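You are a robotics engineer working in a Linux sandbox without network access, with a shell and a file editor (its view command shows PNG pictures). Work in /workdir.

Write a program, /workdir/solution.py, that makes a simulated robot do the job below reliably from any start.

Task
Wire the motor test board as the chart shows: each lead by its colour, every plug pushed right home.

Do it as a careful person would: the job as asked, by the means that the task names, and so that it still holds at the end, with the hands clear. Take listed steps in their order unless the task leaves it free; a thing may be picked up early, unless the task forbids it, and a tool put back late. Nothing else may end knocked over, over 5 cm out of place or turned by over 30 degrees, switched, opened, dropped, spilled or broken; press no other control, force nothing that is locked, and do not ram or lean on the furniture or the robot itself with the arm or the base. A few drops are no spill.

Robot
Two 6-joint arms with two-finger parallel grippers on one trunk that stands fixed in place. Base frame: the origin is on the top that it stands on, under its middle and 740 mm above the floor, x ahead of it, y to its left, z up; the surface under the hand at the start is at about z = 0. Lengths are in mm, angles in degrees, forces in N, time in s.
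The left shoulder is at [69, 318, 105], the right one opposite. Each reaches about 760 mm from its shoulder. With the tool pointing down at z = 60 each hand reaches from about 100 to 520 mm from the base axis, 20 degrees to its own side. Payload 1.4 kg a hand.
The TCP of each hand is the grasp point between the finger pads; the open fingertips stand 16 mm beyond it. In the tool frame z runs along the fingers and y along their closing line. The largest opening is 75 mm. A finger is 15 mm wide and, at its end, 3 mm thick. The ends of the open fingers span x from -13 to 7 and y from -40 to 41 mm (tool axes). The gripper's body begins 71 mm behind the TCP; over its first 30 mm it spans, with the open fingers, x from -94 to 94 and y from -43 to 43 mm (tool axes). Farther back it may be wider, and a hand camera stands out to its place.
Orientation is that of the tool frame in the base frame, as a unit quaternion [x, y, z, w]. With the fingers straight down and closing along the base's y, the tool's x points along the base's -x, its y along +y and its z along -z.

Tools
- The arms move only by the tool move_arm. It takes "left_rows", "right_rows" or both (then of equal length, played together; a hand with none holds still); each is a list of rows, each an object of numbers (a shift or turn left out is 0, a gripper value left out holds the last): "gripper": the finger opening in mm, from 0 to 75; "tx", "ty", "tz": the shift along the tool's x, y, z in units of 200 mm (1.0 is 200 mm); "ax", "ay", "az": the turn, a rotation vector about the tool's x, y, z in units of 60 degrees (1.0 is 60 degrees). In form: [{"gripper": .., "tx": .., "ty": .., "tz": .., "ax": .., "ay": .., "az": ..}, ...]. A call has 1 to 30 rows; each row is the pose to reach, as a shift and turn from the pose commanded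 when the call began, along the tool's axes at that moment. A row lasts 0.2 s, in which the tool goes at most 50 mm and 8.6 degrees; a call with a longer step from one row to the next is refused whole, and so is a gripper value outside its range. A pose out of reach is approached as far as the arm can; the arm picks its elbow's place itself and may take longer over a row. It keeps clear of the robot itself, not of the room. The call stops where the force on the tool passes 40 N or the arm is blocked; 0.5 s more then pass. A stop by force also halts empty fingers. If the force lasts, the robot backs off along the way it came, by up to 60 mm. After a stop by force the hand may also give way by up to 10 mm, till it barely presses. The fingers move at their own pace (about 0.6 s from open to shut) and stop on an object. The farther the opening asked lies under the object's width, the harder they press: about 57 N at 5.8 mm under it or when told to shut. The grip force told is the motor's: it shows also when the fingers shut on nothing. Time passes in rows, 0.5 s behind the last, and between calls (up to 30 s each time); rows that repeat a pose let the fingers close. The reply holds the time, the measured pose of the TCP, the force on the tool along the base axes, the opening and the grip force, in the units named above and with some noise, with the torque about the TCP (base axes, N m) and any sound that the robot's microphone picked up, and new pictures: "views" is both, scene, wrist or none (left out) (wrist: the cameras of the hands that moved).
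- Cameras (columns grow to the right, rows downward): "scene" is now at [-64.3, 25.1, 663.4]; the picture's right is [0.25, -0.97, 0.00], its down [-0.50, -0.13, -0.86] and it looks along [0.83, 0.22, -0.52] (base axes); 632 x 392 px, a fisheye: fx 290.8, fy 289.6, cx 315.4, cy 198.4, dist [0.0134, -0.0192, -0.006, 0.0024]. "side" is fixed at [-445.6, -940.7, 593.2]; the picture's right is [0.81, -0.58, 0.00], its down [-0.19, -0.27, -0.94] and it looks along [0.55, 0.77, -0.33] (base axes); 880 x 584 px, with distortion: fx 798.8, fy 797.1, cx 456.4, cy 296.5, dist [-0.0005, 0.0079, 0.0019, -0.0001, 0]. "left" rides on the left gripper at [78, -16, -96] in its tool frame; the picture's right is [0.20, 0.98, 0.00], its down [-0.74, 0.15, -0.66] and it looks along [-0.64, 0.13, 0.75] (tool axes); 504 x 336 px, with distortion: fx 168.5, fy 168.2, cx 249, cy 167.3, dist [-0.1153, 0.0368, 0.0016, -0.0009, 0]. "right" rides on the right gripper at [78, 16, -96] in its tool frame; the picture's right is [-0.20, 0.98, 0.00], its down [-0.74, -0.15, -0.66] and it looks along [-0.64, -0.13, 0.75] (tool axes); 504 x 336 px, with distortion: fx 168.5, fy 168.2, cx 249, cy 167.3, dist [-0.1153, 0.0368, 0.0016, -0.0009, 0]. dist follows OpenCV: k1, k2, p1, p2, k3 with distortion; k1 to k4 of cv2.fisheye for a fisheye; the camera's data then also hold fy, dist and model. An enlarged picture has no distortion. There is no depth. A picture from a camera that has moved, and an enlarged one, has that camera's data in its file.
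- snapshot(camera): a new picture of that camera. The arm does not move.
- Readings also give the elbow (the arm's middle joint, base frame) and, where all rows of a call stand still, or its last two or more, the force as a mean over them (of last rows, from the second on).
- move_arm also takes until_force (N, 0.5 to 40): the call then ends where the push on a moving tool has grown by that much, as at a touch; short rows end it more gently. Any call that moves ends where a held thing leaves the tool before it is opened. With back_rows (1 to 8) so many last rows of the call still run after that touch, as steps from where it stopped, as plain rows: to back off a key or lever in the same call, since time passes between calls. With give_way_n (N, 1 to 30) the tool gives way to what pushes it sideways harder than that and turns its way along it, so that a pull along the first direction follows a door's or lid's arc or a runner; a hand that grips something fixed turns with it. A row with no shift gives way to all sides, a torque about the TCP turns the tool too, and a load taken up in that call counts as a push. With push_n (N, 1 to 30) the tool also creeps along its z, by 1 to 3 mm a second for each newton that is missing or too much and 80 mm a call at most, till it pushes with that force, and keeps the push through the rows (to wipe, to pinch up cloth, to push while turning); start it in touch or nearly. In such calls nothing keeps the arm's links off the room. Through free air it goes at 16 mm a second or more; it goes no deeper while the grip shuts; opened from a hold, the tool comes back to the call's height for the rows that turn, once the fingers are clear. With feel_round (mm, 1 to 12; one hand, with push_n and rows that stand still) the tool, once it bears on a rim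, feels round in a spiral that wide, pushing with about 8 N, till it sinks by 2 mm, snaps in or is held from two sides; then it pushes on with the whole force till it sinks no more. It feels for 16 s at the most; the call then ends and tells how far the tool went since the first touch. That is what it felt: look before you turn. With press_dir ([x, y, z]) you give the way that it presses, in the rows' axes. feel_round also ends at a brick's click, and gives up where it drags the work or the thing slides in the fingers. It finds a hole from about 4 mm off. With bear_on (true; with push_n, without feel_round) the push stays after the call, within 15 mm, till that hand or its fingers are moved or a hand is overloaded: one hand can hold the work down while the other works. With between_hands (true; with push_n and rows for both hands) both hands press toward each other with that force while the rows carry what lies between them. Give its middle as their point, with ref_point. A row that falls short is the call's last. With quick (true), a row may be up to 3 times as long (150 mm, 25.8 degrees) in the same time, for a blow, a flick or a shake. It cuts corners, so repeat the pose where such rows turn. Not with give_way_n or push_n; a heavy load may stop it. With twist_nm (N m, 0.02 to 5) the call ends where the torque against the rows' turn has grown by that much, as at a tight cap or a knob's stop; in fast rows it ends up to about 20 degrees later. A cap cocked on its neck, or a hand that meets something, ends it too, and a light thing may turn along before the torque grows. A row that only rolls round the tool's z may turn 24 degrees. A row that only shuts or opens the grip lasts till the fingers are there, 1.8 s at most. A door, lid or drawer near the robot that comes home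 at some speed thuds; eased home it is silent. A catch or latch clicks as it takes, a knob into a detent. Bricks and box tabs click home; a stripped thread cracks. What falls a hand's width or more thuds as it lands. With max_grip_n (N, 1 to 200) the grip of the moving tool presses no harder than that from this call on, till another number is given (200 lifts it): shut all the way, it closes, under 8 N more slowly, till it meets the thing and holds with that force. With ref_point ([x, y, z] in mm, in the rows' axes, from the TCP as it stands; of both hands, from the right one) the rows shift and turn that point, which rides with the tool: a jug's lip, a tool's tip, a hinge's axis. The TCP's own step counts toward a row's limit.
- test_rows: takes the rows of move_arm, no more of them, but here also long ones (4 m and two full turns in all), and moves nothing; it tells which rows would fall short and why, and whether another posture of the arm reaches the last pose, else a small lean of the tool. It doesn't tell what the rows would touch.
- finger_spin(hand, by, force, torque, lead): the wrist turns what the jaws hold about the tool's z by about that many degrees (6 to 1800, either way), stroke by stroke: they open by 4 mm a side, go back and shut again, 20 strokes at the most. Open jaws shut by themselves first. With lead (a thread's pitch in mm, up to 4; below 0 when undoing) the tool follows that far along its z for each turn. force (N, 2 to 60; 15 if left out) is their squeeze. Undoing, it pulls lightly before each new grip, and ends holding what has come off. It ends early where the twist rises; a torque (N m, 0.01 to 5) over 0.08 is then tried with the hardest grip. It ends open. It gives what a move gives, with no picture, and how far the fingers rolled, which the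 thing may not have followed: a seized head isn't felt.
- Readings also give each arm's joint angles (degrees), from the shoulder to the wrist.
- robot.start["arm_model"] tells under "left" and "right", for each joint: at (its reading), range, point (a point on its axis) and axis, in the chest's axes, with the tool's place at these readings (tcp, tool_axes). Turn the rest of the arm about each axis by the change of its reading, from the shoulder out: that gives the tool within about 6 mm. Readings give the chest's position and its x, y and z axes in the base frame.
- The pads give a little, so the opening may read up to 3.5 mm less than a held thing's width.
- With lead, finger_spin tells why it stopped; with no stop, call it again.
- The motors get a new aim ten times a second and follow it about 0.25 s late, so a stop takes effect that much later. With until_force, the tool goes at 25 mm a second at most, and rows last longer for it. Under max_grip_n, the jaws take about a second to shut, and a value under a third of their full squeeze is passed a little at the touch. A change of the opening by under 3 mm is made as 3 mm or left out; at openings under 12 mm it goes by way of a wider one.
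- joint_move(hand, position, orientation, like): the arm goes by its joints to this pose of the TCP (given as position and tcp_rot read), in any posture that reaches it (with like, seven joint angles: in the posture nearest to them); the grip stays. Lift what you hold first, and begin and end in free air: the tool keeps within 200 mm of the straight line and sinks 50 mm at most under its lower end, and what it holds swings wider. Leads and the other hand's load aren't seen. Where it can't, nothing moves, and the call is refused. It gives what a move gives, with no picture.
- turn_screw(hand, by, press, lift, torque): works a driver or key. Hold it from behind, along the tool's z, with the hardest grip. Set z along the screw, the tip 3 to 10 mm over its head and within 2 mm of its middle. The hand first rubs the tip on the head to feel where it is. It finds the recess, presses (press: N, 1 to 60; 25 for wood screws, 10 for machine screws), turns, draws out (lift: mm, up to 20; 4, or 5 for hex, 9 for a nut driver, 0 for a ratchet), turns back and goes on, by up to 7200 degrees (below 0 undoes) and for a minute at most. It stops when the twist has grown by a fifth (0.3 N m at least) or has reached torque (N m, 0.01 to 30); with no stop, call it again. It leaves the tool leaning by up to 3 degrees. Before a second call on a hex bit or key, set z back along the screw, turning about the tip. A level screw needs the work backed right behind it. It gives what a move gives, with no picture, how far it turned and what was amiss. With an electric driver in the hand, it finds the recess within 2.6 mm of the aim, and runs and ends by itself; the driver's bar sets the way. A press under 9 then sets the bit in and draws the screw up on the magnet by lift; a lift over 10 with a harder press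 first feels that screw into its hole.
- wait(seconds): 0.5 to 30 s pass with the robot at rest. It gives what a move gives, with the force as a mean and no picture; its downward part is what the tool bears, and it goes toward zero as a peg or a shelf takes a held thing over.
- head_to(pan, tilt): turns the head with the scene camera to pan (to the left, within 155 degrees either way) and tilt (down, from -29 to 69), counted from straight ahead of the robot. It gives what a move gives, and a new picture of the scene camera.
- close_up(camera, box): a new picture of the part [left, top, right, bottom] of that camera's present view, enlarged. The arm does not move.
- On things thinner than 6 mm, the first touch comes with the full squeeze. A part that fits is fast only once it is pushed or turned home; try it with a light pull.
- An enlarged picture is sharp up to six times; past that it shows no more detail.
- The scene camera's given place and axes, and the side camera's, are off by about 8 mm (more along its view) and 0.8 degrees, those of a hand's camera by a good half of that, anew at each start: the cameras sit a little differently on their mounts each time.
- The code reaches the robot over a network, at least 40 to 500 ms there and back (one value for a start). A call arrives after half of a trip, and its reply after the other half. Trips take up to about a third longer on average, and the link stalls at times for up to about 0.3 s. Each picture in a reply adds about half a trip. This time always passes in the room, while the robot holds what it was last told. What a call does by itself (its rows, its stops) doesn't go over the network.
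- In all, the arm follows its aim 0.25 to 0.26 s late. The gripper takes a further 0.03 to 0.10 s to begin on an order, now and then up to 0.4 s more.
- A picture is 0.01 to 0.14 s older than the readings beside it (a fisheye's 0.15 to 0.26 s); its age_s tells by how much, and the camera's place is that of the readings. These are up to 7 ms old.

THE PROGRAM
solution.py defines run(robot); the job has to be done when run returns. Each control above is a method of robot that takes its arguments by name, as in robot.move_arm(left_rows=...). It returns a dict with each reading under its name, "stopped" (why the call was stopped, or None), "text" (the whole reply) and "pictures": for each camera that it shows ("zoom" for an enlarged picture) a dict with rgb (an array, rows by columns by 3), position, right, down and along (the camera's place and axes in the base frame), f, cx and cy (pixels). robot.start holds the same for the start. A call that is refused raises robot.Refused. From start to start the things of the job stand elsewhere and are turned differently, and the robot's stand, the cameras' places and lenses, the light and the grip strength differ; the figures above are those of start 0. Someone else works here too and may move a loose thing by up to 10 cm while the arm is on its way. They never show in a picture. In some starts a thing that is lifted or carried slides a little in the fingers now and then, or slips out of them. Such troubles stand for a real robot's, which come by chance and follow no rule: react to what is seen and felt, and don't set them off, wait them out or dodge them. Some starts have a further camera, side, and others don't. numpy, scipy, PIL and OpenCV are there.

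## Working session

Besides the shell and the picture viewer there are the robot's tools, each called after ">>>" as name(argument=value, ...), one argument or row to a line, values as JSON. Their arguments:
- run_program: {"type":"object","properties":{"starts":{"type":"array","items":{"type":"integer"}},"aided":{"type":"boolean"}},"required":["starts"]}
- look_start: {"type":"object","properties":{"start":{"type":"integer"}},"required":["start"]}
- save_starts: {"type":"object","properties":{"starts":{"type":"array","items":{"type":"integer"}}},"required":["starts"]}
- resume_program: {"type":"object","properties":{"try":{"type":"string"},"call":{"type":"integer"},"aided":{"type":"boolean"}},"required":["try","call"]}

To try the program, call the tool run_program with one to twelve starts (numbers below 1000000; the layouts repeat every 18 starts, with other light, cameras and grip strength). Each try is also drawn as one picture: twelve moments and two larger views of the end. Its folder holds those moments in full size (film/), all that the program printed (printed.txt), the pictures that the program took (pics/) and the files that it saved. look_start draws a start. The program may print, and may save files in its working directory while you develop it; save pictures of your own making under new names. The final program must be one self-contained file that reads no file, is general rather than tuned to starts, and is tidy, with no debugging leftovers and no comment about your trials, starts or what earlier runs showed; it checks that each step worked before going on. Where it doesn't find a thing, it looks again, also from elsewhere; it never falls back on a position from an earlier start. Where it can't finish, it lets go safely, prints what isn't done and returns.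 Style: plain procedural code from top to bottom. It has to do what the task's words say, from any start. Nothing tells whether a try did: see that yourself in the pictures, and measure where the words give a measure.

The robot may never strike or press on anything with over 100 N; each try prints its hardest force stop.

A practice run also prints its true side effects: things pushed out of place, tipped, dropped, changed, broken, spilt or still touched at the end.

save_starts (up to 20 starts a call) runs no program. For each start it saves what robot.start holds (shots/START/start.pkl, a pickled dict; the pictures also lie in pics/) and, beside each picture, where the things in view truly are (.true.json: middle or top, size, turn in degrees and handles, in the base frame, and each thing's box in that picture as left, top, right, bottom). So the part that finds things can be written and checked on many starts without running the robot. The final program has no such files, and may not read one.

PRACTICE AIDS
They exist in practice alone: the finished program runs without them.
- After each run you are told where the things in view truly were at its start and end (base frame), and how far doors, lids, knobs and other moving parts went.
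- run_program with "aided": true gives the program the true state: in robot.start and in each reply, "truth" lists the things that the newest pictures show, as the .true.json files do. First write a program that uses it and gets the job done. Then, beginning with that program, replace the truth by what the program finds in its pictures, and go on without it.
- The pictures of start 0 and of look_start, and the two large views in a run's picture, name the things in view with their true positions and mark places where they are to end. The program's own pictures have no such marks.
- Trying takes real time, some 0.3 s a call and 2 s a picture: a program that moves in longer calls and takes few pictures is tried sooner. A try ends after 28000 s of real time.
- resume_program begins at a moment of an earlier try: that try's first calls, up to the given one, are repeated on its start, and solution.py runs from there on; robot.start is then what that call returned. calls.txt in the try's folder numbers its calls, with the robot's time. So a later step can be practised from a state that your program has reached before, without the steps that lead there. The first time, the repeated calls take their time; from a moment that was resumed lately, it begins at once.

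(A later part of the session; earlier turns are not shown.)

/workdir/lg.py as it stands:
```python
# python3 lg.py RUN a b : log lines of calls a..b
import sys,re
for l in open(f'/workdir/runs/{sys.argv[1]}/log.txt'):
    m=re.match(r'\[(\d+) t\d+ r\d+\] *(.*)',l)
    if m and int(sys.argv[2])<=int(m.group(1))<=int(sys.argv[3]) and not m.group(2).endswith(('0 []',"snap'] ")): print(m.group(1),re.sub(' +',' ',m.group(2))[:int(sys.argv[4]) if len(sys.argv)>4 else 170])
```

```bash
cd /workdir && cat src/p1_head.py src/p5_job.py
```

```text
"""Wire the motor test board as its chart shows.

The robot finds the board, reads the chart and calibrates its arms and cameras
on the sockets. Then, plug by plug, it picks the plug off the table, swings it
upright between the fingers against the side of a block, aims the pin with the
hand's camera and pushes until the plug snaps home.

Lengths are in mm and angles in degrees. A pose is (position, rotation matrix).
A plug is (middle, unit vector toward its pin). All state lives in the dict `job`.
"""
import contextlib
import itertools

import cv2
import numpy as np
from scipy import ndimage
from scipy.optimize import least_squares
from scipy.spatial.transform import Rotation

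# The board, in its own frame: origin under POWER, x toward the motors.
SOCKETS = {
    "A": (116, 114), "B": (116, 38), "C": (116, -38), "D": (116, -114),
    "1": (42, 78), "2": (42, 28), "3": (42, -28), "4": (42, -78), "POWER": (0, 0),
    "BATTERY": (-72, 90), "FUSE IN": (-72, -40), "FUSE OUT": (-72, -108),
}
PATTERN = np.array(list(SOCKETS.values()), float)
TOP = 30.0
# Boxes are (x from, x to, y from, y to, height).
PLATE = (-123, 177, -180, 180, 12)
BLOCKS = [(-25, 59, -104, 104, TOP), (-104, -56, 60, 140, TOP), (-104, -56, -138, -14, TOP)]
MOTORS = [box for y in (114, 38, -38, -114)
          for box in ((90, 166, y - 28, y + 28, TOP), (135, 165, y - 22, y + 20, 50))]
DRIVER_GREEN = np.array([0.83, 1.0, 0.79])
TABLE_WARMTH = 0.26  # log(red / blue) of the table's wood
# The chart draws the board to scale; these are its sheet's corners in that drawing.
SHEET = np.array([[213, 210], [213, -210], [-126, -210], [-126, 210]], float)

# A plug's outline: distance from its middle toward the pin, and radius there.
PLUG_ALONG = np.array([-22.5, -13.5, -13.4, -11.0, 13.5, 13.6, 22.5])
PLUG_RADIUS = np.array([2.5, 3.5, 4.5, 5.9, 5.9, 2.75, 2.75])
PIN_END, SHOULDER, HEEL, BODY_RADIUS, PIN_RADIUS = 22.5, 13.5, -11.0, 5.9, 2.75
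HOME_DEPTH = 7.7  # the least that a pin which is right home seems to sink, going by the arm's readings
SWING_ARM = PIN_END - PIN_RADIUS - HEEL
HANG_OUT, HANG_DOWN = 55.0, 215.0  # where a lead's other end hangs from the hand that holds one plug
CARRY_HEIGHT, STRAIGHT_HEIGHT = 330.0, 255.0
SLACK_LEAD = 195.0  # up to this distance between its plugs, a lead does not pull
HUES = {"red": 2, "yellow": 47, "green": 135, "blue": 222}
# How far a plug's hue may be off, and the saturations from which it begins to count and counts fully.
TINTS = {"red": (16, 0.4, 0.57), "yellow": (17, 0.56, 0.67), "green": (35, 0.3, 0.47), "blue": (25, 0.38, 0.55)}

# The arms.
HANDS = ("left", "right")
ARM_BASE = {"left": np.array([60.0, 300, 105]), "right": np.array([60.0, -300, 105])}
MIRROR = {"left": -1, "right": 1}
SHOULDER_OUT, UPPER_ARM, FOREARM, WRIST, ELBOW_BEND = 20.0, 264.0, 252.25, 74.0, 13.76
WRIST_TO_TCP = np.array([44.0, 0, 166.3])
JOINT_MIN = np.array([-148.0, -88, 37, -88, 2, -118])
JOINT_MAX = np.array([173.0, 118, 175, 88, 178, 118])
JOINT_STEP = np.array([5.0, 5, 6, 7, 7, 7])
STIFFNESS = np.radians([80, 80, 80, 12, 12, 12])  # N m per degree
FRICTION = np.array([0.25, 0.65, 0.7, 0.6, 0.5, 0.35])  # degrees that a joint trails its command
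MOST_LOAD = np.array([2.0, 1.5, 2, 10, 6, 6])  # degrees that a joint may be left behind while the tool is led on
SAG = np.array([0, 0.07, 0.07, 0.5, 1.0, 0])  # degrees per N m that the readings miss
LINK_MASS = np.array([1.47, 0.98, 0.47, 0.4, 0.7])
NEAREST = 205.0  # a raised hand keeps this far from its arm's base
STANCES = ((50, 215), (-35, 380), (10, 400))  # where a hand waits: degrees to its own side, and reach
UP = np.array([0.0, 0, 1])
PAD = np.array([0.0, 0, 10])  # where the fingers press on a plug's heel, in the tool's frame
LIGHT_GRIP = 1.5  # N; lets a plug swing between the pads
HELD_ANGLE = 20.0  # held at this angle to the fingers, a plug points about straight away from the wrist


class Trouble(Exception):
    """A step did not work; the text says how."""


# ---------------------------------------------------------------- geometry

def unit(v):
    v = np.asarray(v, float)
    return v / np.maximum(np.linalg.norm(v, axis=-1, keepdims=True), 1e-9)


def length(v):
    return np.linalg.norm(v, axis=-1)


def turn(vector):
    """Rotation matrix of a rotation vector in degrees."""
    return cv2.Rodrigues(np.radians(np.asarray(vector, float)))[0]


def turn_between(first, second):
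    """Rotation vector, in the first frame's axes, that takes it to the second."""
    return np.degrees(cv2.Rodrigues(first.T @ second)[0].ravel())


def heading(v):
    return np.degrees(np.arctan2(v[1], v[0]))


def direction(azimuth, elevation=0.0):
    a, e = np.broadcast_arrays(np.radians(azimuth), np.radians(elevation))
    return np.stack([np.cos(a) * np.cos(e), np.sin(a) * np.cos(e), np.sin(e)], -1)


def wrap(angle):
    return (angle + 180) % 360 - 180


def at_height(points, z):
    xy = np.asarray(points, float)[..., :2]
    return np.concatenate([xy, np.full_like(xy[..., :1], z)], -1)


def circle(count):
    return direction(np.arange(count) * 360 / count)[:, :2]


def ramp(value, zero, one):
    return np.clip((value - zero) / (one - zero), 0, 1)


def tool_rotation(azimuth, tilt):
    """Fingers down, swung by tilt toward azimuth; the camera is on the opposite side."""
    return turn([0, 0, azimuth]) @ turn([0, 180 - tilt, 0])


def from_board(board, points):
    return np.asarray(points, float) @ turn([0, 0, board[2]]).T + at_height(board, 0)


def to_board(board, points):
    return (np.asarray(points, float) - at_height(board, 0)) @ turn([0, 0, board[2]])


def socket_place(board, name):
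    return from_board(board, at_height(SOCKETS[name], TOP))


# ---------------------------------------------------------------- picking

def grasp_pose(job, plug, tilt, roll=0, twist=0, along=HEEL):
    """The tool's pose with its pads on a loose plug and its tips as low as the plug's underside."""
    azimuth = heading(plug[1]) + 180 + twist
    rotation = turn(roll * direction(azimuth)) @ tool_rotation(azimuth, tilt)
    grip = plug[0] + along * plug[1]
    corners = grip + (list(itertools.product((-3, 5), (-4, 4), (16,))) - PAD) @ rotation.T
    floor = np.clip(ground(job, corners).max(), grip[2] - BODY_RADIUS, grip[2] - 3)
    return grip - rotation @ PAD + (floor - corners[:, 2].min()) * UP, rotation


def as_held(pose, plug):
    """A plug in the tool's frame, once the fingers have shut on it at a pose."""
    way = unit(plug[1] @ pose[1] * [1, 0, 1])
    return (plug[0] + HEEL * plug[1] - pose[0]) @ pose[1] * [1, 0, 1] - HEEL * way, way


def backed_off(pose, distance):
    return pose[0] + distance * unit(UP - pose[1][:, 2]), pose[1]


def can_stand(job, hand, pose, gap):
    """Whether the tool can come down to a pose."""
    above = backed_off(pose, 45)
    # A tool that leans to one side lands on its lower finger and sinks as it shuts.
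    landed = (pose[0] + (gap / 2 - 2) * abs(pose[1][2, 1]) * UP, pose[1])
    return (slack(job, hand, pose) > 3 and slack(job, hand, above) > 1
            and clear(job, hand, landed, gap, 10) and clear(job, hand, above, gap + 12, 10))


def grasp_choices(job, hand, plug):
    """(cost, pose, room between the fingers) of the grasps within reach.

    From a cost of 200 on, a grasp is only good for moving the plug.
    """
    def failures(rotation):
        return sum(180 if length(turn_between(rotation, failed)) < 20 else 110
                   for place, failed in job["failed grasps"] if length(plug[0] - place) < 12)

    lying = hinge(plug)[2] < ground(job, hinge(plug)) + 11
    for tilt, roll, twist in itertools.product(range(-25, 46, 7), (0, 9, -9, 18, -18, 28, -28), range(0, 360, 15)):
        first = grasp_pose(job, plug, tilt, roll, twist)
        skew = np.degrees(np.arcsin(min(abs(plug[1] @ first[1][:, 1]), 1)))
        if skew > 46 or slack(job, hand, first) < 2:
            continue
        awkward = roll ** 2 / (3 if lying else 12) + 1.5 * skew + failures(first[1])
        held = as_held(first, plug)
        costs = [(200 + abs(tilt) + abs(along) + 3 * max(HEEL - along, 0),
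                  grasp_pose(job, plug, tilt, roll, twist, along)) for along in (-7, 4, 12, -18, -27)]
        if 10 < held_angle(held) < 100 and skew < 31 and swings_safely(held):
            costs.append((0.8 * abs(tilt + 11) + 0.4 * (held_angle(held) - 80), first))
        for (cost, pose), (gap, risk) in itertools.product(costs, ((28, 0), (22, 20), (16, 100), (9, 250))):
            yield awkward + cost + risk, pose, gap
    # Alongside a ledge, a plug can still be nipped by fingers that lean far away from it.
    for tilt, roll, twist, skew in itertools.product((0, 12, -12, 24), (35, -35), (0, 180), (0, 15, -15)):
        rotation = grasp_pose(job, plug, tilt, roll, twist + skew)[1]
        yield 255 + 2 * abs(tilt) + abs(skew) + failures(rotation), (plug[0] - 15 * rotation[:, 2], rotation), 16


def plan_grasp(job, hand, plug, like=None):
    """The best of a hand's grasp choices that has room; rather one that is like a given pose."""
    def rank(choice):
        return choice[0] + (length(turn_between(like[1], choice[1][1])) if like else 0)

    for cost, pose, gap in sorted(grasp_choices(job, hand, plug), key=rank):
        if can_stand(job, hand, pose, gap):
            return cost, pose, gap
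    return np.inf, None, None


def holds_plug(job, hand):
    return 7.5 < opening(job, hand) < 12


def holds_lead(job, hand, widest=12):
    return 0.45 < opening(job, hand) < widest


def pick(job, hand, colour, plug):
    """Take up a loose plug; returns the plug in the tool's frame."""
    _, pose, gap = plan_grasp(job, hand, plug)
    for _ in range(4):
        if pose is None:
            raise Trouble("the plug is out of reach")
        planned = pose
        found = look_closely(job, hand, colour, backed_off(pose, 45), plug[0], 55)
        if not found:
            job["mistaken"].append(plug[0])
            raise Trouble("the plug is not where it seemed to be")
        plug, _ = min(found, key=lambda other: length(other[0][0] - plug[0]) - 150 * other[1])
        _, pose, gap = plan_grasp(job, hand, plug, planned)
        if pose and length(pose[0] - planned[0]) < 20 and length(turn_between(pose[1], planned[1])) < 22:
            break
    else:
        raise Trouble("the plug does not show clearly")
    # Beside another plug the fingers open so little that one of them wedges in between.
    crowded = sum(length(other[0] - tool_point(pose, PAD)) < 26 for other, _ in found) > 1
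    slide(job, hand, (pose[0] + 22 * UP, pose[1]), 15, grip=16 if crowded else np.clip(gap - 2, 18, 24))
    come_down(job, hand, PAD, tool_point(pose, PAD), 1.3, 4)
    # A finger that has landed on something may get past it with the jaws nearly shut.
    if tool_point(true_pose(job, hand), PAD)[2] > tool_point(pose, PAD)[2] + 1.6 and not crowded:
        relax(job, hand)
        set_grip(job, hand, 14)
        come_down(job, hand, PAD, tool_point(pose, PAD), 2.5, 4)
    if tool_point(true_pose(job, hand), PAD)[2] < tool_point(pose, PAD)[2] + 11:
        set_grip(job, hand, 0)
    if not holds_lead(job, hand):
        job["failed grasps"].append((plug[0], pose[1]))
        raise Trouble("the fingers did not close on the plug alone")
    job["held"] = as_held(true_pose(job, hand), plug)
    position, rotation = backed_off(pose, 45)
    for name in filled_sockets(job, colour):
        job["tether"] = socket_place(job["board"], name) + 45 * UP
        position = position + 0.08 * at_height(job["tether"] - position, 0)
    slide(job, hand, (position, rotation), 15)
    return job["held"]


def let_go(job, hand):
    """Open the fingers a little and draw them off."""
    relax(job, hand)
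    set_grip(job, hand, 26)
    job["tether"] = None
    slide(job, hand, backed_off(true_pose(job, hand), 55), 15)


# ---------------------------------------------------------------- standing a plug up

def held_angle(held):
    return np.degrees(np.arctan2(held[1][0], held[1][2]))


def hinge(held):
    """The point that a held plug turns about between the pads."""
    return held[0] + HEEL * held[1]


def held_at(point, angle):
    way = turn([0, angle, 0]) @ UP
    return point - HEEL * way, way


def look_at_held(job, hand, held):
    """An enlarged picture of the held plug's front end, as a view in the tool's frame."""
    pose = true_pose(job, hand)
    return in_frame(look_from_hand(job, hand, ball(tool_point(pose, held[0] + SHOULDER * held[1]), 20)), pose)


def held_image(view, colour, held):
    """The three colours of a close picture of a held plug, and its tint."""
    light, body = cv2.GaussianBlur(np.log(view["rgb"] + 15), (0, 0), 1.2), tint(view, colour, held[0])[..., 0]
    if colour == "black":  # a pin in the shade is as neutral as the body, but not as dark
        body *= ramp(light[..., 1] - np.percentile(light[..., 1], 2), 0.65, 0.35)
    return np.dstack([light, body])


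def front_score(view, image, middles, ways):
    """How well the edges and the tint in an image fit the shoulders and pins of plugs."""
    rays = unit(middles + SHOULDER * ways - view["place"])
    sides = unit(np.cross(ways, rays))[:, None]
    forward = np.cross(rays[:, None], sides)
    away = (ways * rays).sum(-1)[:, None, None]
    squash = np.abs(away) + 0.02
    # A probe lies on a circle round the plug: (along the plug, radius, angle from straight ahead).
    probes = [(SHOULDER - 0.1, BODY_RADIUS - 0.1, angle) for angle in (12, 34, 46, 58)]
    probes += [(11, BODY_RADIUS, 90), (19.5, PIN_RADIUS, 90), (20.7, PIN_RADIUS, 90)]
    probes += [(PIN_END, 1.75, angle) for angle in (5, 18, 32, 45)]
    along, radius, angle = np.array([(a, r, side * b) for a, r, b in probes for side in (-1, 1)]).T[..., None]
    sine, cosine = np.sin(np.radians(angle)), np.cos(np.radians(angle))
    points = middles[:, None] + along * ways[:, None] + radius * (sine * sides + squash * cosine * forward)
    # A pin that points toward the camera hides the middle of the shoulder and shows its own foot.
    points[:, :2] += np.minimum(away, 0) * 8.2 * forward
    normals = 0.2 * unit(squash * sine * sides + cosine * forward)
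    steps = sample(image, to_pixel(view, points - normals)) - sample(image, to_pixel(view, points + normals))
    edges = length(steps[..., :3])
    inside, outside = (sample(image, to_pixel(view, (points + out * normals)[:, :10]))[..., 3] for out in (-3, 3))
    return (edges / (edges + 0.4)).mean(1) + (inside - outside) @ np.r_[0.05, 0.05, [0.015] * 8]


def fit_held(views, colour, held, slide_spread, angle_spread):
    """The held plug as the pictures show it, given what was expected and how surely; and how clear it is."""
    images = [held_image(view, colour, held) for view in views]

    def plugs(changes):
        along, across, aside, angle = changes.T[..., None]
        ways = direction(0, 90 - held_angle(held) - angle[:, 0])
        return hinge(held) + (along - HEEL) * ways + across * np.cross([0, 1, 0], ways) + aside * [0, 1, 0], ways
< truncated lines 329-394 >
...e views that show it; in doubt, the hand shows it against other backgrounds too."""
    views = []
    for looks_left in range(2, -1, -1):
        views.append(look_at_held(job, hand, expected))
        held, clearness = fit_held(views, colour, expected, 3, 8)
        if not looks_left or clearness > 0.5 and (len(views) > 1 or length(pin_end(held) - pin_end(expected)) < 7):
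            break
        position, rotation = true_pose(job, hand)
        travel(job, hand, true_pose(job, hand, raised(job, hand, (position, rotation), position[2] + 22)))
    job["held"] = held
    if clearness < 0.27 or not firmly_held(job, hand, held):
        raise Trouble("the plug has slipped in the fingers")
    return held, views


def find_wall(job, hand, held, near):
    """A spot on a block's side, near a place, where a hand can swing its plug: (spot, normal)."""
    sides = []
    for x0, x1, y0, y1, _ in BLOCKS:
        sides += [((x, y), azimuth) for x, azimuth in ((x0, 180), (x1, 0)) for y in np.arange(y0 + 14, y1 - 13, 12)]
        sides += [((x, y), azimuth) for y, azimuth in ((y0, -90), (y1, 90)) for x in np.arange(x0 + 14, x1 - 13, 10)]
    walls = [(from_board(job["board"], at_height(place, TOP - 9)), direction(azimuth + job["board"][2]))
             for place, azimuth in sides]
    for wall in sorted(walls, key=lambda wall: length(wall[0] - near)):
        cable = wall[0] + np.array([[28], [44], [60]]) * wall[1] + 49 * UP
        if ground(job, cable[0]) < TOP and room_around(job, cable).min() > 14 and all(
                can_stand(job, hand, swing_pose(held, wall, part), 24) for part in (0, 0.5, 1)):
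            return wall
    return None


def stand_up(job, hand, held, colour, target):
    """Bring the held plug in line with the fingers; returns it and the views that show it so.

    This is done on the way from the lead's other end to the target socket, so that a loose end stays where it was laid.
    """
    socket, expected, filled = socket_place(job["board"], target), held, filled_sockets(job, colour)
    ends = [socket_place(job["board"], name) for name in filled] or job["last seen"][colour]
    near = socket + (0.5 if filled else 0.4) * (ends[0] - socket)
    wall = find_wall(job, hand, held, near)
    rotation = swing_pose(held, wall, 0)[1]
    # A lead is drawn up straight first where its loop would otherwise lean over a socket that is still needed.
    crowded = any(0 < length(socket_place(job["board"], name) - socket) < 60
                  for name in set(SOCKETS) - set(job["seated"]))
    height = 90 if not filled else STRAIGHT_HEIGHT if crowded else None
    travel(job, hand, (at_height(wall[0], TOP + 16) - rotation @ pin_end(held), rotation), height)
    if job["snapped"] < len(job["seated"]):
        raise Trouble("a plug has popped out on the way")
    track_board(job)
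    for swings in range(4):
        held, views = see_held(job, hand, colour, expected)
        if held_angle(held) < HELD_ANGLE + 12 + 3 * swings and way_in(job, hand, held, target) is not None:
            return held, views
        wall = find_wall(job, hand, held, near)
        if wall is None or swings == 3 or held_angle(held) < HELD_ANGLE + 4 or not swings_safely(held):
            break
        swing(job, hand, held, wall, 2.5 * swings)
        expected = held_at(hinge(held), HELD_ANGLE + 4)
    raise Trouble("the plug cannot be stood up")


# ---------------------------------------------------------------- plugging in

def pin_end(plug):
    return plug[0] + PIN_END * plug[1]


def upright_pose(held, azimuth, place):
    """The tool's pose that holds the plug upright with the end of its pin at a place."""
    rotation = tool_rotation(azimuth, held_angle(held))
    return place - rotation @ pin_end(held), rotation


def way_in(job, hand, held, name):
    """An azimuth at which a hand can push its plug into a socket, or None."""
    socket = socket_place(job["board"], name)
    outward = np.clip(heading(socket - ARM_BASE[hand]), -60, 60)
    job = dict(job, seated=set(job["seated"]) - {name})
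    for azimuth in outward + np.array([0, 20, -20, 40, -40, 60, -60, 80, -80]):
        if can_stand(job, hand, upright_pose(held, azimuth, socket - 9 * UP), 26):
            return azimuth
    return None


def takers(job, name):
    """The hands that can push a plug into a socket, rather those that have reach to spare and have not failed."""
    for angles in ((12, 28), (18, 28), (25,)):
        hands = [hand for hand in HANDS
                 if all(way_in(job, hand, held_at(PAD, angle), name) is not None for angle in angles)]
        if hands:
            break
    hands = [hand for hand in hands if hand != job["failed hands"].get(name)] or hands
    return sorted(hands, key=lambda hand: reach_of(hand, socket_place(job["board"], name)))


def sunk(job, hand, held):
    """How far the pin's end is below the sockets' tops."""
    return TOP - tool_point(true_pose(job, hand), pin_end(held))[2]


def touch_and_look(job, hand, held, colour, views, socket, azimuth, side):
    """Rest the pin beside a socket; returns the held plug and the socket's place as they show there."""
    for offset in (10.5 * side, -10.5 * side):
        beside = socket + 2 * direction(azimuth) + offset * direction(azimuth + 90)
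        travel(job, hand, upright_pose(held, azimuth, beside + 12 * UP))
        come_down(job, hand, pin_end(held), beside, 2, 7)
        relax(job, hand)
        close = look_at_held(job, hand, held)
        plug, _ = fit_held([close, *views], colour, held, 2, 3)
        pose = true_pose(job, hand)
        ray = unit(pin_end(plug) - close["place"])
        depth_error = sunk(job, hand, plug) / (pose[1] @ ray)[2]
        if -9.5 < depth_error < 15 and firmly_held(job, hand, plug):
            seen, clearness = socket_near(out_of_frame(close, pose), socket)
            return (plug[0] + depth_error * ray, plug[1]), seen if clearness > 0.3 else socket
    raise Trouble("the pin does not come to rest beside its socket")


def draw_out(job, hand, held):
    """Pull ever harder on a held plug that stands in a socket, and lift it; returns whether it came out."""
    joints, before = read_joints(job, hand), job["snapped"]
    position, rotation = true_pose(job, hand)
    for force in (7, 11, 14, 17, 20, 24):
        drive(job, hand, [pushing(hand, joints, pin_end(held), force * UP)], step=10)
        if job["snapped"] < before or sunk(job, hand, held) < -8:
            slide(job, hand, (position + 40 * UP, rotation), 15)
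            return True
    return False


def push_home(job, hand, held, azimuth, place):
    """Push down ever harder on a pin that rests at a place, and again once it snaps in; returns whether it is home."""
    def push(force):
        with contextlib.suppress(Trouble):
            drive(job, hand, [pushing(hand, home, pin_end(held), -force * UP)], step=10 if force > 5 else 15)

    before = job["snapped"]
    home = motor_angles(job, hand, upright_pose(held, azimuth, place - 9 * UP))
    for force in (8, 17, 22, 26, 29):
        push(force)
        if job["snapped"] > before or sunk(job, hand, held) < 3:
            break
    if job["snapped"] > before:
        if force > 20:  # easing off frees a pin that has gone in askew
            push(3)
        push(min(max(force, 22), 26))
    push(3)
    relax(job, hand)
    # Under the hardest pushes a plug slides in the fingers, so that it seems deeper than it is.
    if job["snapped"] > before and sunk(job, hand, held) < job["home depth"] + 0.8 * (force > 22):
        job["home depth"] -= 0.3
        if draw_out(job, hand, held):
            raise Trouble("the plug snapped in but did not go right home")
    return job["snapped"] > before


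def plug_in(job, hand, held, colour, views, name):
    """Set the pin on a socket, and around it if it does not drop in there, and push the plug home."""
    azimuth, drift = way_in(job, hand, held, name), np.zeros(3)
    around = level_grid((-4, -4), (4.1, 4.1), 0.5, 0).reshape(-1, 3)
    for side in (1, -1, 1):
        plug, socket = touch_and_look(job, hand, held, colour, views, socket_place(job["board"], name), azimuth,
                                      side * (np.sign(azimuth) or 1))
        chances = np.exp(-length(around) ** 2 / 5)
        for _ in range(5):
            aim = socket + around[((length(around[:, None] - around) < 1.6) @ chances).argmax()]
            slide(job, hand, upright_pose(plug, azimuth, aim - drift + 7 * UP), 12)
            come_down(job, hand, pin_end(plug), aim - drift, 0.7, 8)
            landed = at_height(tool_point(true_pose(job, hand), pin_end(plug)), TOP)
            if sunk(job, hand, plug) > 0.5 and push_home(job, hand, plug, azimuth, landed):
                return
            chances *= ramp(length(socket + around - landed), 0.5, 2) + 0.1
            drift = np.clip(drift + 0.5 * at_height(landed - aim, 0), -3, 3)
    job["failed hands"][name] = hand
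    raise Trouble(f"the plug does not go into socket {name}")


def pull_out(job, hand, name):
    """Take a plug out of its socket again; returns the plug in the tool's frame."""
    socket, azimuth = socket_place(job["board"], name), way_in(job, hand, held_at(PAD, 25), name)
    if azimuth is None:
        raise Trouble(f"socket {name} is out of reach")
    held = job["held"] = held_at(PAD - [2, 0, 5], 25)
    position, rotation = pose = upright_pose(held, azimuth, socket - 8.5 * UP)
    travel(job, hand, (position + 14 * UP - 28 * direction(azimuth), rotation), grip=30)
    slide(job, hand, (position + 8 * UP, rotation), 10)
    come_down(job, hand, PAD, tool_point(pose, PAD), 1.3, 0)
    set_grip(job, hand, 0)
    if not holds_plug(job, hand):
        raise Trouble(f"the fingers did not close on the plug in socket {name}")
    if not draw_out(job, hand, held):
        let_go(job, hand)
        raise Trouble(f"the plug does not come out of socket {name}")
    del job["seated"][name]
    return held


# ---------------------------------------------------------------- laying plugs down

def flat_room(job, plug, step=1):
    """How much empty ground, level within a step, lies all round a plug, up to 50 mm."""
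    radii = np.arange(5, 55, 5)
    points = plug[0] + radii[:, None, None] * at_height(circle(16), 0)
    level = np.abs(ground(job, points) + BODY_RADIUS - plug[0][2]) < step
    return 5 * np.cumprod((level & (room_around(job, points + 30 * UP) > 14)).all(1)).sum()


def lying_at(job, place, azimuth):
    return at_height(place, ground(job, place) + BODY_RADIUS), direction(azimuth)


def handiness(job, hand, plug):
    """A quick guess at the cost of a hand's grasp on a plug that comes to lie about like this."""
    for tilt in (-25, -15, -5, 5):
        poses = [backed_off(grasp_pose(job, plug, tilt, 0, twist), 45) for twist in (-12, 12)]
        if all(slack(job, hand, pose) > 4 for pose in poses) and clear(job, hand, grasp_pose(job, plug, tilt), 22, 25):
            return tilt + 25
    return 200


def spots_near(job, name):
    """Ways for a plug to lie while the other end of its lead is in a socket."""
    socket = socket_place(job["board"], name)
    spots = [lying_at(job, socket + distance * direction(azimuth), azimuth)
             for distance in (165, 150, 180, 135, 195) for azimuth in range(0, 360, 8)]
    return [spot for spot in spots if spot[0][0] > 130 and spot[0][2] < TOP and flat_room(job, spot) >= 20]


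def hanging_pose(job, hand, place, height):
    """A pose of the tool at that height from which the lead's other plug hangs over a place."""
    outward = at_height(place - ARM_BASE[hand], 0)
    reach = max(length(outward) - HANG_OUT, NEAREST)
    rotation = tool_rotation(heading(outward), 30 + 28 * ramp(reach, 390, 540))
    position = at_height(ARM_BASE[hand], 0) + reach * unit(outward)
    return true_pose(job, hand, raised(job, hand, (position, rotation), height))


def trail(job, hand, colour, socket, next_hands):
    """The direction from a socket in which a lead's loose plug is easy to take, wherever it comes to rest."""
    def cost(azimuth):
        spots = [lying_at(job, socket + distance * direction(azimuth), azimuth) for distance in (120, 150, 180, 215)]
        cramped = reach_of(hand, spots[-1][0]) < NEAREST + 15
        awkward = min(sum(handiness(job, each, spot) for spot in spots[:3]) for each in next_hands or HANDS)
        roomy = sum((spot[0][2] < TOP) * np.sqrt(flat_room(job, spot, 13)) for spot in spots)
        tangled = sum(among_leads(job, colour, spot[0]) for spot in spots)
        tried = sum(length(spots[1][0] - place) < 50 for place in job["trails"].get(colour, []))
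        doubled_back = max(-direction(azimuth) @ unit(at_height(socket - ARM_BASE[hand], 0)), 0)
        return 300 * cramped + awkward - 20 * roomy + 150 * tangled + 250 * tried + 200 * doubled_back

    return direction(min(range(0, 360, 6), key=cost))


def lay_other_plug(job, hand, colour, sockets):
    """Lift the whole lead, set its hanging plug down and trail it toward the first socket."""
    socket = socket_place(job["board"], sockets[0])
    way = trail(job, hand, colour, socket, takers(job, sockets[1]))
    job["trails"].setdefault(colour, []).append(socket + 150 * way)
    job["last seen"][colour] = [socket + 150 * way]
    travel(job, hand, hanging_pose(job, hand, socket + 225 * way, CARRY_HEIGHT), CARRY_HEIGHT, HANG_DOWN)
    if not holds_plug(job, hand):
        raise Trouble("the plug has slipped out of the fingers")
    move(job, hand, [hanging_pose(job, hand, socket + distance * way, HANG_DOWN - down)
                     for distance, down in ((225, -50), (225, 0), (195, 35), (155, 75), (110, 110))], step=22)


def put_down(job, hand, held, colour, taker):
    """Lay the held plug down where the taker can get a good grasp on it."""
    tethers = filled_sockets(job, colour)
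    places = [(x, y, 0) for x in range(-100, 101, 50) for y in (-232, 232, -270, 270, -320, 320)] + [(-190, 0, 0)]
    spots = spots_near(job, tethers[0]) if tethers else [
        lying_at(job, place, azimuth) for place in from_board(job["board"], places) for azimuth in range(0, 360, 30)]
    forward, here = np.sign(held[1][0]), true_pose(job, hand)[0]
    tilt = np.clip(held_angle(held) - 90 * forward, -25, 35)
    for spot in sorted(spots, key=lambda spot: (handiness(job, taker, spot) - 2 * flat_room(job, spot)
                                                + 0.05 * length(spot[0] - here))):
        for lean in (0, 12, -12, 24):
            position, rotation = grasp_pose(job, spot, tilt + lean, 0, 90 - 90 * forward)
            lowest = tool_point((position, rotation), pin_end(held))[2]
            pose = (position + max(3, spot[0][2] - lowest) * UP, rotation)
            if can_stand(job, hand, pose, 26):
                travel(job, hand, pose)
                let_go(job, hand)
                job["last seen"][colour] = [spot[0]]
                return
    raise Trouble("there is nowhere to put the plug down")
```

```bash
cd /workdir && cat src/p9_run.py && sed -n 185,258p src/p5_job.py
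```

```text
# ---------------------------------------------------------------- the job

def empty_sockets(job, colour):
    """The sockets that a lead has yet to go into, the outer one first."""
    return sorted(set(job["wiring"][colour]) - set(job["seated"]), key=lambda name: -length(SOCKETS[name]))


def filled_sockets(job, colour):
    return [name for name in job["wiring"][colour] if name in job["seated"]]


def plausible(job, colour, found):
    """Those finds that are within their lead's reach and have not turned out to be something else."""
    tethers = [socket_place(job["board"], name) for name in filled_sockets(job, colour)]
    return [(plug, quality) for plug, quality in found
            if all(length(plug[0] - other) > 12 for other in job["mistaken"])
            and all(length(plug[0] - tether) < 280 for tether in tethers)]


def among_leads(job, colour, place):
    """Whether a place is under or right beside the arch of another lead, which the fingers might catch."""
    arches = [[socket_place(job["board"], name) for name in filled_sockets(job, other)]
              for other in job["wiring"] if other != colour]
    return any(length((np.linspace(ends[0], ends[-1], 9) - place)[:, :2]).min() < 60 for ends in arches if ends)


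def look_for(job, colour, place, size):
    """The loose plugs of a colour that the head sees round a place, each with how clear it is."""
    place = at_height(place, 0)
    found = plausible(job, colour, find_plugs(job, look_from_head(job, place, size), colour, place, size + 30))
    if size <= 150:
        return found
    closer = []
    for (middle, _), _ in found[:3]:
        if all(quality < 0.65 for _, quality in closer):
            closer += look_for(job, colour, middle, 150)
    return closer


def locate(job, colour):
    """The loose plugs of a colour; the head looks where they last were, then all over, round the arms."""
    x, y, _ = job["board"]
    tethers = [socket_place(job["board"], name) for name in filled_sockets(job, colour)]
    wide = tethers or [(450, y + 440), (220, y + 450), (480, y - 420), (x, y), (200, y - 420)]
    looks = [(place, 150, stance) for place in job["last seen"].get(colour, []) for stance in STANCES]
    looks += [(place, 330, stance) for stance in STANCES[:3 - len(tethers)] for place in wide]
    found, done = [], []
    for place, size, stance in looks:
        if any(place is other for other in done):
            continue
        hand = "left" if place[1] > 0 else "right"
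        park(job, other_hand(hand))
        park(job, hand, stance)
        found = distinct_plugs(found + look_for(job, colour, place, size), 0)
        if size <= 150 and in_sight(job, {"place": job["eye"]}, ball(at_height(place, 0), 50)).all():
            done.append(place)
        elif size <= 150 and stance != STANCES[-1] and all(length(plug[0] - place) > 50 for plug, _ in found):
            continue
        enough = 0.52 if size <= 150 else 0 if place is wide[-1] else 0.65
        if any(quality > enough for _, quality in found):
            job["last seen"][colour] = [found[0][0][0]]
            return [plug for plug, quality in found[:2 - len(tethers)] if quality > 0.65 * found[0][1]]
    job["mistaken"].clear()
    return []


def search_by_hand(job, colour):
    """The loose plugs of a colour that a hand's camera shows from above where they last were."""
    for place in job["last seen"].get(colour, []):
        place = at_height(place, 20)
        hand = min(HANDS, key=lambda each: reach_of(each, place))

        def outlook(pose):
            shown = in_picture(hand_camera(job, hand, pose), place + at_height(110 * circle(8), 0), 20).sum()
            return 20 * clear(job, hand, pose, 40, 25) + shown - length(pose[0] - place) / 60

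        azimuths = heading(place - ARM_BASE[hand]) + np.array([0, 40, -40, 80, -80])
        below = [(place - back * direction(azimuth), tool_rotation(azimuth, 0))
                 for azimuth in azimuths for back in (30, 70, 110, 150)]
        poses = [true_pose(job, hand, raised(job, hand, pose, 175)) for pose in below]
        park(job, other_hand(hand))
        found = plausible(job, colour, look_closely(job, hand, colour, max(poses, key=outlook), place, 170))
        if found and found[0][1] > 0.42:
            return [plug for plug, quality in found[:2] if quality > 0.8 * found[0][1]]
    return []


def take_turn(job, hand):
    park(job, other_hand(hand))
    job["busy"] = hand


def draw_from_heap(job, colour, plugs):
    """Draw a little at a lead that runs into a cloth right behind a plug, to see that the cloth stays behind.

    Returns whether there was such a plug.
    """
    for plug in plugs:
        way = unit(at_height(plug[1], 0))
        track = plug[0] + np.arange(25, -76, -5)[:, None] * way
        covered = (heap_height(job, track) > 0).sum()
        if not 0 < covered <= 11:
            continue
        hand = min(HANDS, key=lambda each: plan_grasp(job, each, plug)[0])
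        take_turn(job, hand)
        held = pick(job, hand, colour, plug)
        rotation = true_pose(job, hand)[1]
        for shift in (75 * UP, 45 * way + 8 * UP):
            slide(job, hand, (plug[0] + shift - rotation @ held[0], rotation), 15)
        let_go(job, hand)
        park(job, hand)
        find_heaps(job)
        if (heap_height(job, track) > 0).sum() > covered + 4:
            job["caught"].add(colour)
            raise Trouble("it is caught in a cloth and would drag it out of place")
        job["last seen"][colour] = [plug[0]]
        return True
    return False


def take_plug(job, colour):
    """Get a plug of a lead into a hand: a loose one or, to lay the lead afresh, the one that is plugged in."""
    def cost(hand, plug):
        detour = 0 if hand in able[0] else 110 if hand in able[-1] else 200
        return plan_grasp(job, hand, plug)[0] + 400 * among_leads(job, colour, plug[0]), detour

    able, filled = [takers(job, name) for name in empty_sockets(job, colour)], filled_sockets(job, colour)
    searches = (search_by_hand, locate) if job["tries"] == 3 else (locate, search_by_hand)
    limit = 400 if filled and job["tries"] % 4 else np.inf
    choices = []
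    for search in () if filled and job["tries"] % 5 == 0 else searches:
        plugs = search(job, colour)
        if not filled and draw_from_heap(job, colour, plugs):
            plugs = search(job, colour)
        choices = [(cost(hand, plug), hand, plug) for plug in plugs for hand in HANDS]
        choices = [choice for choice in choices if choice[0][0] < limit]
        if choices:
            break
    if choices:
        _, hand, plug = min(choices, key=lambda choice: sum(choice[0]))
    elif filled and takers(job, filled[0]):
        hand = takers(job, filled[0])[0]
    else:
        job["vain searches"] += 1
        raise Trouble("no loose plug is in sight and within reach")
    take_turn(job, hand)
    return hand, pick(job, hand, colour, plug) if choices else pull_out(job, hand, filled[0])


def next_plug(job, colour):
    """Put a plug into one of its lead's empty sockets, or else move it to where that can be done."""
    hand, held = take_plug(job, colour)
    sockets = sorted(empty_sockets(job, colour), key=lambda name: hand not in takers(job, name))
    hands = takers(job, sockets[0]) or [hand]
    wall = find_wall(job, hand, held, socket_place(job["board"], sockets[0]))
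    if not (hand in hands and wall and firmly_held(job, hand, held)):
        put_down(job, hand, held, colour, hand if hand in hands else hands[0])
        return
    if len(sockets) == 2:
        lay_other_plug(job, hand, colour, sockets)
    held, views = stand_up(job, hand, held, colour, sockets[0])
    plug_in(job, hand, held, colour, views, sockets[0])
    job["seated"][sockets[0]] = colour
    job["tries"] = 0
    let_go(job, hand)


def free_hand(job, colour):
    """After a mishap, put down whatever the busy hand holds and draw it off."""
    hand = job["busy"]
    job["last seen"][colour] = [true_pose(job, hand)[0], *job["last seen"].get(colour, [])[:1]]
    with contextlib.suppress(Trouble):
        if holds_lead(job, hand, 13.5):
            set_grip(job, hand, 0, 15)
            put_down(job, hand, job["held"], colour, hand)
            return
    with contextlib.suppress(Trouble):
        let_go(job, hand)


def wire(job, colour):
    """Plug in both ends of a lead, trying again after each mishap."""
    job["tries"] = job["vain searches"] = 0
    for _ in range(20):
        try:
            if colour in job["caught"] or job["vain searches"] == 3 or not empty_sockets(job, colour):
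                return
            inspect(job)
            job["tries"] += 1
            next_plug(job, colour)
        except Trouble as trouble:
            print(f"{colour} lead: {trouble}")
            free_hand(job, colour)


def new_job(robot):
    job = {"robot": robot, "reply": robot.start, "whole": robot.start["pictures"],
           "wiring": {}, "chart": None, "walls": [], "heaps": np.zeros((200, 400)),
           "seated": {}, "snapped": 0, "home depth": HOME_DEPTH, "seated looks": {}, "last seen": {}, "caught": set(),
           "trails": {}, "mistaken": [], "failed grasps": [], "failed hands": {},
           "busy": "left", "held": held_at(PAD, HELD_ANGLE), "tether": None}
    job["eye"] = as_view(job["whole"]["scene"])["place"]
    job["command"] = {hand: read_joints(job, hand) for hand in HANDS}
    job["camera"] = {hand: in_frame(as_view(job["whole"][hand]), read_pose(job, hand)) for hand in HANDS}
    return job


def prepare(job):
    """Find the board, read the chart and calibrate; returns whether all that worked."""
    cameras = ("scene",) + HANDS
    job.update(offset=dict.fromkeys(HANDS, np.zeros(6)), shift=dict.fromkeys(HANDS, np.zeros(3)),
               mount=dict.fromkeys(cameras, np.zeros(6)), balance={camera: np.ones(3) for camera in cameras})
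    try:
        find_board(job)
        for hand in HANDS:
            park(job, hand)
            anchor(job, hand)
        survey(job)
        calibrate(job)
        survey(job)
        remember_board(job)
    except Trouble as trouble:
        print(f"Getting ready: {trouble}")
        return False
    return True


def lead_order(job):
    """Far sockets before near ones, and inner before outer."""
    first = {colour: SOCKETS[names[0]] for colour, names in job["wiring"].items()}
    return sorted(first, key=lambda colour: (-first[colour][0], abs(first[colour][1])))


def run(robot):
    job = new_job(robot)
    if not any(prepare(job) for _ in range(3)):
        print("Not done: no lead is plugged in.")
        return
    for _ in range(3):
        for colour in lead_order(job):
            wire(job, colour)
        with contextlib.suppress(Trouble):
            inspect(job)
        missing = [f"{colour} into {name}" for colour in job["wiring"] for name in empty_sockets(job, colour)]
        if not missing:
            print("The board is wired as the chart shows.")
            return
    print("Not done: " + ", ".join(missing) + ".")
    def plugs(changes):
        along, across, aside, angle = changes.T[..., None]
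        ways = direction(0, 90 - held_angle(held) - angle[:, 0])
        return hinge(held) + (along - HEEL) * ways + across * np.cross([0, 1, 0], ways) + aside * [0, 1, 0], ways

    def score(changes):
        middles, ways = plugs(changes)
        fits = np.mean([front_score(view, image, middles, ways) for view, image in zip(views, images)], 0)
        off_the_pads = np.maximum(hinge((middles, ways)) - [5, 2, 14], 0).sum(1)
        return fits - 0.02 * off_the_pads - 0.015 * np.log1p((changes / [slide_spread, 1, 1, angle_spread]) ** 2).sum(1)

    angles = np.arange(-9, 112, 3) - held_angle(held)
    grid = np.array(list(itertools.product(np.arange(-16, 16, 0.35), (0,), np.arange(-3, 4) * 0.55, angles)))
    fits = [best_of(score, start, [0.3, 0.5, 0.2, 1.2], 6, 120) for start in grid[score(grid).argsort()[-8:]]]
    best, clearness = max(fits, key=lambda fit: fit[1])
    middles, ways = plugs(best[None])
    return (middles[0], ways[0]), clearness


def swing_pose(held, wall, part):
    """The tool's pose when part (0 to 1) of the swing against a wall is done."""
    spot, normal = wall
    first_tilt = max(HELD_ANGLE, held_angle(held) - 55)
    rotation = tool_rotation(heading(normal), first_tilt + min(part, 1) * (HELD_ANGLE - first_tilt))
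    lean = (held_angle(held) - first_tilt) * (1 - part)
    heel = spot + PIN_RADIUS * normal + SWING_ARM * direction(heading(normal), 90 - lean) - lean / 25 * UP
    return heel - rotation @ hinge(held), rotation


def swing(job, hand, held, wall, beyond):
    """Hold the plug lightly and draw its pin against a wall until the plug stands upright."""
    def out(pose):
        return (tool_point(pose, hinge(held)) - wall[0]) @ wall[1] - PIN_RADIUS

    position, rotation = swing_pose(held, wall, 0)
    start = (position + 6.5 * wall[1], rotation)
    travel(job, hand, (start[0] + 18 * UP, rotation))
    come_down(job, hand, PAD, tool_point(start, PAD), 1.8, 0)
    set_grip(job, hand, 0, LIGHT_GRIP)
    if opening(job, hand) > 12:
        raise Trouble("a cable is pinched together with the plug")
    if opening(job, hand) < 10.9:
        set_grip(job, hand, 0, 1)
    parts = np.linspace(1, 0, 21)
    outs = [out(swing_pose(held, wall, part)) for part in parts]
    for _ in range(13):
        # A plug that wedges the pads apart gives way all at once, so its swing ends early and in short steps.
        left, jerky = out(true_pose(job, hand)), opening(job, hand) > 11.3
        if left < 2.5 + 4 * jerky - beyond:
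            break
        ahead = max(left - (3 if jerky and left < 16 else 7), -2 - beyond)
        position, rotation = pose = swing_pose(held, wall, min(np.interp(left, outs, parts) + 0.08, 1))
        press_on(job, hand, (position + (ahead - out(pose)) * wall[1], rotation))
    set_grip(job, hand, 0)
    slide(job, hand, (true_pose(job, hand)[0] + 6 * wall[1] + 24 * UP, rotation), 12)


def firmly_held(job, hand, held):
    x, _, z = hinge(held)
    return holds_plug(job, hand) and -12 < x < 4.5 and -1 < z < 14.5 and 1 < held_angle(held) < 106


def swings_safely(held):
    """Whether a plug's hinge keeps clear of the pads' edges, above all of the sloping one that it creeps toward."""
    x, _, z = hinge(held)
    return z < 13.7 and z - x < 15.5


def see_held(job, hand, colour, expected):
    """The held plug and the views that show it; in doubt, the hand shows it against other backgrounds too."""
    views = []
    for looks_left in range(2, -1, -1):
        views.append(look_at_held(job, hand, expected))
        held, clearness = fit_held(views, colour, expected, 3, 8)
```

```bash
cd /workdir && python3 lg.py 053_start39 345 560 170 | head -150
```

```text
346 push True [ 0.7 -0.5 -9.5] 4 1.2/2 5.8/11 11.6/16 11.9/19
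353 == blue ['A', '1'] 1
355 see 360 [([155, 353, 6], -93, 0.93), ([114, 357, 6], -94, 0.92)]
357 see 180 [([155, 352, 6], -96, 1.01), ([114, 357, 6], -95, 0.99)]
363 ste 55 [([152, 353, 5], -97, 92, 1.07), ([110, 357, 5], -97, 91, 1.06)] T [([117, 354, 6], 90), ([159, 350, 6], 90)]
363 plan left 0 28 [-18. 35. 77. 72. 76. 69.]
367 shut 10.4 [-2.2 0.3 -2.2]
368 picked left [0.2 0. 9.5] 79 10.4
370 laid [162 257 30]
374 held [ 0.8 -0.2 9.8] 80.2 exp 78.9 0.68 10.4 [([82, 88, 58], 53), ([286, 253, 26], 71)]
384 >> ['stopped in row 1 (left hand): the held thing left the tool; the commanded pose is now the measured one'] ['stand_up', 'swing', 'set_grip']
384 anchor left [ 0.4 -0.6 -0.8 1.2 -0.6 0.4]
385 !! blue lead: stopped in row 1 (left hand): the held thing left the tool; the commanded pose is now the measured one
385 free 0.0 23,14,-0.2,11.3 20,19,2.0,11.3 13,23,2.1,11.0 6,27,2.0,11.0 -4,30,1.3,10.4
392 == blue ['A', '1'] 2
394 see 180 [([74, 100, 33], -148, 0.66)]
400 ste 55 [([77, 99, 20], -136, 56, 0.56)] T [([80, 96, 24], 58)]
400 plan left 32 28 [22. 32. 72. 68. 78. 57.]
407 shut 9.9 [ 0.7 -4.2 3.9]
408 picked left [-1.4 0. 13.8] 55 9.9
410 laid [116 264 30]
414 held [ 1.2 -0.1 14. ] 59.7 exp 54.7 0.64 9.9 [([71, 90, 64], 38), ([120, 303, 6], 90)]
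414 !! blue lead: the plug cannot be stood up
414 free 9.9 23,14,-0.2,11.3 20,19,2.0,11.3 13,23,2.1,11.0 6,27,2.0,11.0 -4,30,1.3,10.4
419 put down [ 50 232 6]
423 == blue ['A', '1'] 3
429 ste 170 [([113, 209, 5], -34, 72, 0.98), ([54, 233, 5], -116, 93, 0.84)] T [([56, 227, 6], 88), ([119, 206, 6], 90)]
435 ste 55 [([52, 230, 5], -116, 94, 0.96), ([112, 208, 5], -46, 109, 0.79)] T [([56, 227, 6], 88), ([119, 206, 6], 90)]
435 plan left 1 28 [ 1. 24. 92. 67. 76. 67.]
439 shut 9.9 [-0.4 -0.6 -0.6]
440 picked left [-1.1 0. 11.5] 81 9.9
442 laid [ 69 257 30]
446 held [ 2.9 0.4 12.5] 77.1 exp 81.4 0.66 9.9 [([79, 85, 56], 52), ([56, 269, 6], 90)]
459 swung at [59 90 21] 0 23,14,0.2,10.7 20,22,1.5,10.7 17,25,1.7,10.7 15,28,2.3,10.7 11,29,2.8,10.7 6,30,3.5,10.7 -6,31,2.2,10.7
460 held [ 0.3 -0.7 6.4] 21.6 exp 24.0 0.56 9.9 [([70, 86, 67], 1), ([64, 277, 6], 90)]
465 held [ 0.1 -0.6 6.6] 21.8 exp 21.6 0.56 9.9 [([121, 96, 53], 0), ([71, 275, 6], 90)]
465 touch az -29 hinge [-2.3 -0.2 11.3] socket off [-1.8 2.3] 0.49
473 down [-0.9 0.1 -1.7]
478 push True [-0.2 -1.3 -9.6] 5 1.7/-1 7.1/7 13.5/18 14.8/18
485 == blue ['1'] 1
487 see 180 [([69, 279, 6], 96, 0.6)]
493 ste 55 [([69, 281, 5], 98, 103, 0.66)] T [([72, 279, 6], 90)]
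493 plan left 5 28 [ 21. 27. 89. 68. 96. -60.]
497 shut 9.9 [-1.5 0.6 -0.4]
498 picked left [-1.5 0. 12.8] 91 9.9
502 held [-0.6 0.2 12.9] 81.5 exp 90.6 0.69 9.9 [([119, 111, 44], 1), ([81, 87, 61], 42)]
515 swung at [-56 98 21] 0 24,16,-0.5,10.7 23,21,1.4,10.7 22,23,1.9,10.7 20,23,3.0,10.7 14,26,2.8,10.7 7,29,2.2,10.7 2,31,2.5,10.7
516 held [-0.3 0.5 14. ] 15.0 exp 24.0 0.69 9.9 [([119, 111, 44], 1), ([-43, 93, 67], 1)]
521 held [-0.2 0.5 13.9] 14.9 exp 15.0 0.6 9.9 [([119, 111, 44], 1), ([38, 66, 53], 10)]
521 touch az -38 hinge [2. 0.2 9.6] socket off [-0.5 1.5] 0.48
524 down [-0.9 0.6 -1. ]
527 push False [-0.6 -1.2 -0.3] 5 1.0/2 2.1/14
531 down [ 0.5 -1.5 -2.1]
538 push False [ 0.4 0.7 -4.8] 5 2.1/2 4.2/12 6.9/18 9.4/22 11.9/24 15.3/24
540 down [-1.1 0. -1. ]
543 push False [-0.5 -0.8 -0. ] 5 1.0/1 2.0/13
548 down [ 0.6 -2.2 -2.3]
555 push False [ 0. 0.6 -4.6] 5 2.3/4 4.8/13 7.2/19 8.5/20 10.9/25 15.1/26
```

```bash
cd /workdir && python3 lg.py 053_start39 556 800 200 | head -90; H=280 python3 show.py 053_start39:h521,h570,h620,b485 2>&1 | tail -3
```

```text
563 down [ 0.1 0.4 -1.1]
566 push False [ 0.1 -0.7 -0.1] 5 1.1/2 2.2/14
570 held [-0.1 0.6 14. ] 14.6 exp 15.0 0.6 9.9 [([119, 111, 44], 1), ([48, 83, 53], 11)]
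570 touch az -38 hinge [2.4 0.1 9. ] socket off [-1. 0.8] 0.48
574 down [-0.6 -0.5 -0.8]
577 push False [-0.3 -0.2 -0.1] 5 0.8/1 1.7/14
581 down [ 1.1 -1.3 -1.3]
588 push False [ 0.1 0.5 -4.2] 5 1.3/4 4.0/12 6.6/20 8.9/21 12.0/25 13.9/29
597 down [-1.2 0.5 -0.8]
600 push False [0.2 0.6 0.3] 5 0.8/2 1.4/10
604 down [ 0.4 -0.2 -1.9]
611 push False [ 0.4 -1.7 -4.7] 5 1.9/1 4.1/13 6.4/19 9.4/23 12.6/23 14.5/26
615 down [ 0.7 1.7 -1.6]
622 push False [ 1.5 -1.7 -4.3] 5 1.6/-1 4.0/11 6.6/20 9.4/22 12.2/25 15.0/27
628 held [-0.1 0.6 14. ] 14.7 exp 15.0 0.6 9.9 [([119, 111, 44], 1), ([37, 66, 53], 10)]
628 touch az -38 hinge [2.2 0.2 9.5] socket off [-1.1 0.3] 0.48
635 down [-0.9 0.3 -1.3]
638 push False [ 0.1 0.1 -0.4] 5 1.3/4 2.0/13
642 down [-1.1 0.2 -1.3]
645 push False [ 0.2 -0.1 -0.3] 5 1.3/4 2.1/11
650 down [ 0.8 -0.9 -1.7]
657 push False [-0. -0. -4.4] 5 1.7/-2 4.5/11 6.9/15 8.3/21 11.8/23 14.8/27
661 down [ 1.9 -1.7 -2.6]
668 push False [-0.7 -1.2 -4.5] 5 2.6/1 4.5/10 6.8/17 9.1/22 10.5/26 14.0/30
672 down [-0. 0. -1.2]
675 push False [ 0.1 -0.1 -0.4] 5 1.2/2 2.1/14
675 !! blue lead: the plug does not go into socket 1
675 free 9.9 1.2/2 2.1/14
680 put down [122 309 6]
685 == blue ['1'] 2
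687 see 180 [([119, 208, 7], 136, 0.66)]
695 ste 55 [([119, 213, 5], 129, 87, 0.54)] T [([118, 209, 7], 86)]
695 plan right 255 16 [ 56. 47. 62. 36. 94. -81.]
701 shut 0.0 [ 0.5 -1. 2.9]
701 !! blue lead: the fingers did not close on the plug alone
701 free 0.0 1.2/2 2.1/14
709 == blue ['1'] 3
711 anchor left [-0.2 1.1 -1.6 1.2 0.3 0.1]
716 ste 170 [([114, 210, 5], 140, 65, 0.58), ([138, 190, 5], -19, 43, 0.34)] T [([119, 111, 44], 0), ([116, 206, 6], 88)]
722 ste 55 [([116, 208, 5], 149, 89, 1.0)] T [([116, 206, 6], 87)]
722 plan left 153 28 [ 18. 39. 66. 71. 85. -19.]
728 shut 10.4 [-1. -0.6 -1.6]
729 picked left [-0.6 0. 9.9] 90 10.4
733 put down [139 247 6]
738 == blue ['1'] 4
740 see 180 [([128, 243, 10], 139, 0.9)]
743 anchor right [ 0.5 -0.5 2.1 -2.4 0.7 0.2]
748 ste 55 [] T [([127, 263, 10], 67)]
748 !! blue lead: the plug is not where it seemed to be
748 free 40.0 1.2/2 2.1/14
756 == blue ['1'] 5
762 shut 9.9 [-1.9 1. -0.3]
766 >> ['heard: pop'] ['next_plug', 'take_plug', 'pull_out', 'draw_out']
767 pulled left A 8.8/0 6.9/-8 5.9/-9 3.4/-11
769 laid [ 27 235 30]
773 held [-1.3 -0.1 6.6] 25.9 exp 25.0 0.73 9.9 [([63, 88, 67], 4), ([15, 225, 6], 90)]
777 held [-1.3 -0.1 6.6] 25.9 exp 25.9 0.65 9.9 [([115, 99, 53], 0), ([35, 211, 6], 90)]
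777 touch az -29 hinge [-0.9 -0.2 5.8] socket off [-2.6 1.6] 0.45
780 down [-0.7 0. -1.5]
785 push True [ 0.3 -0.3 -9.9] 5 1.5/-0 7.1/13 13.6/16 16.6/21
792 == blue ['1'] 1
794 see 180 [([35, 217, 6], -160, 1.0)]
800 ste 55 [([33, 218, 5], -160, 93, 1.02)] T [([37, 214, 6], 90)]
800 plan left 1 28 [10. 33. 80. 76. 81. 33.]
```

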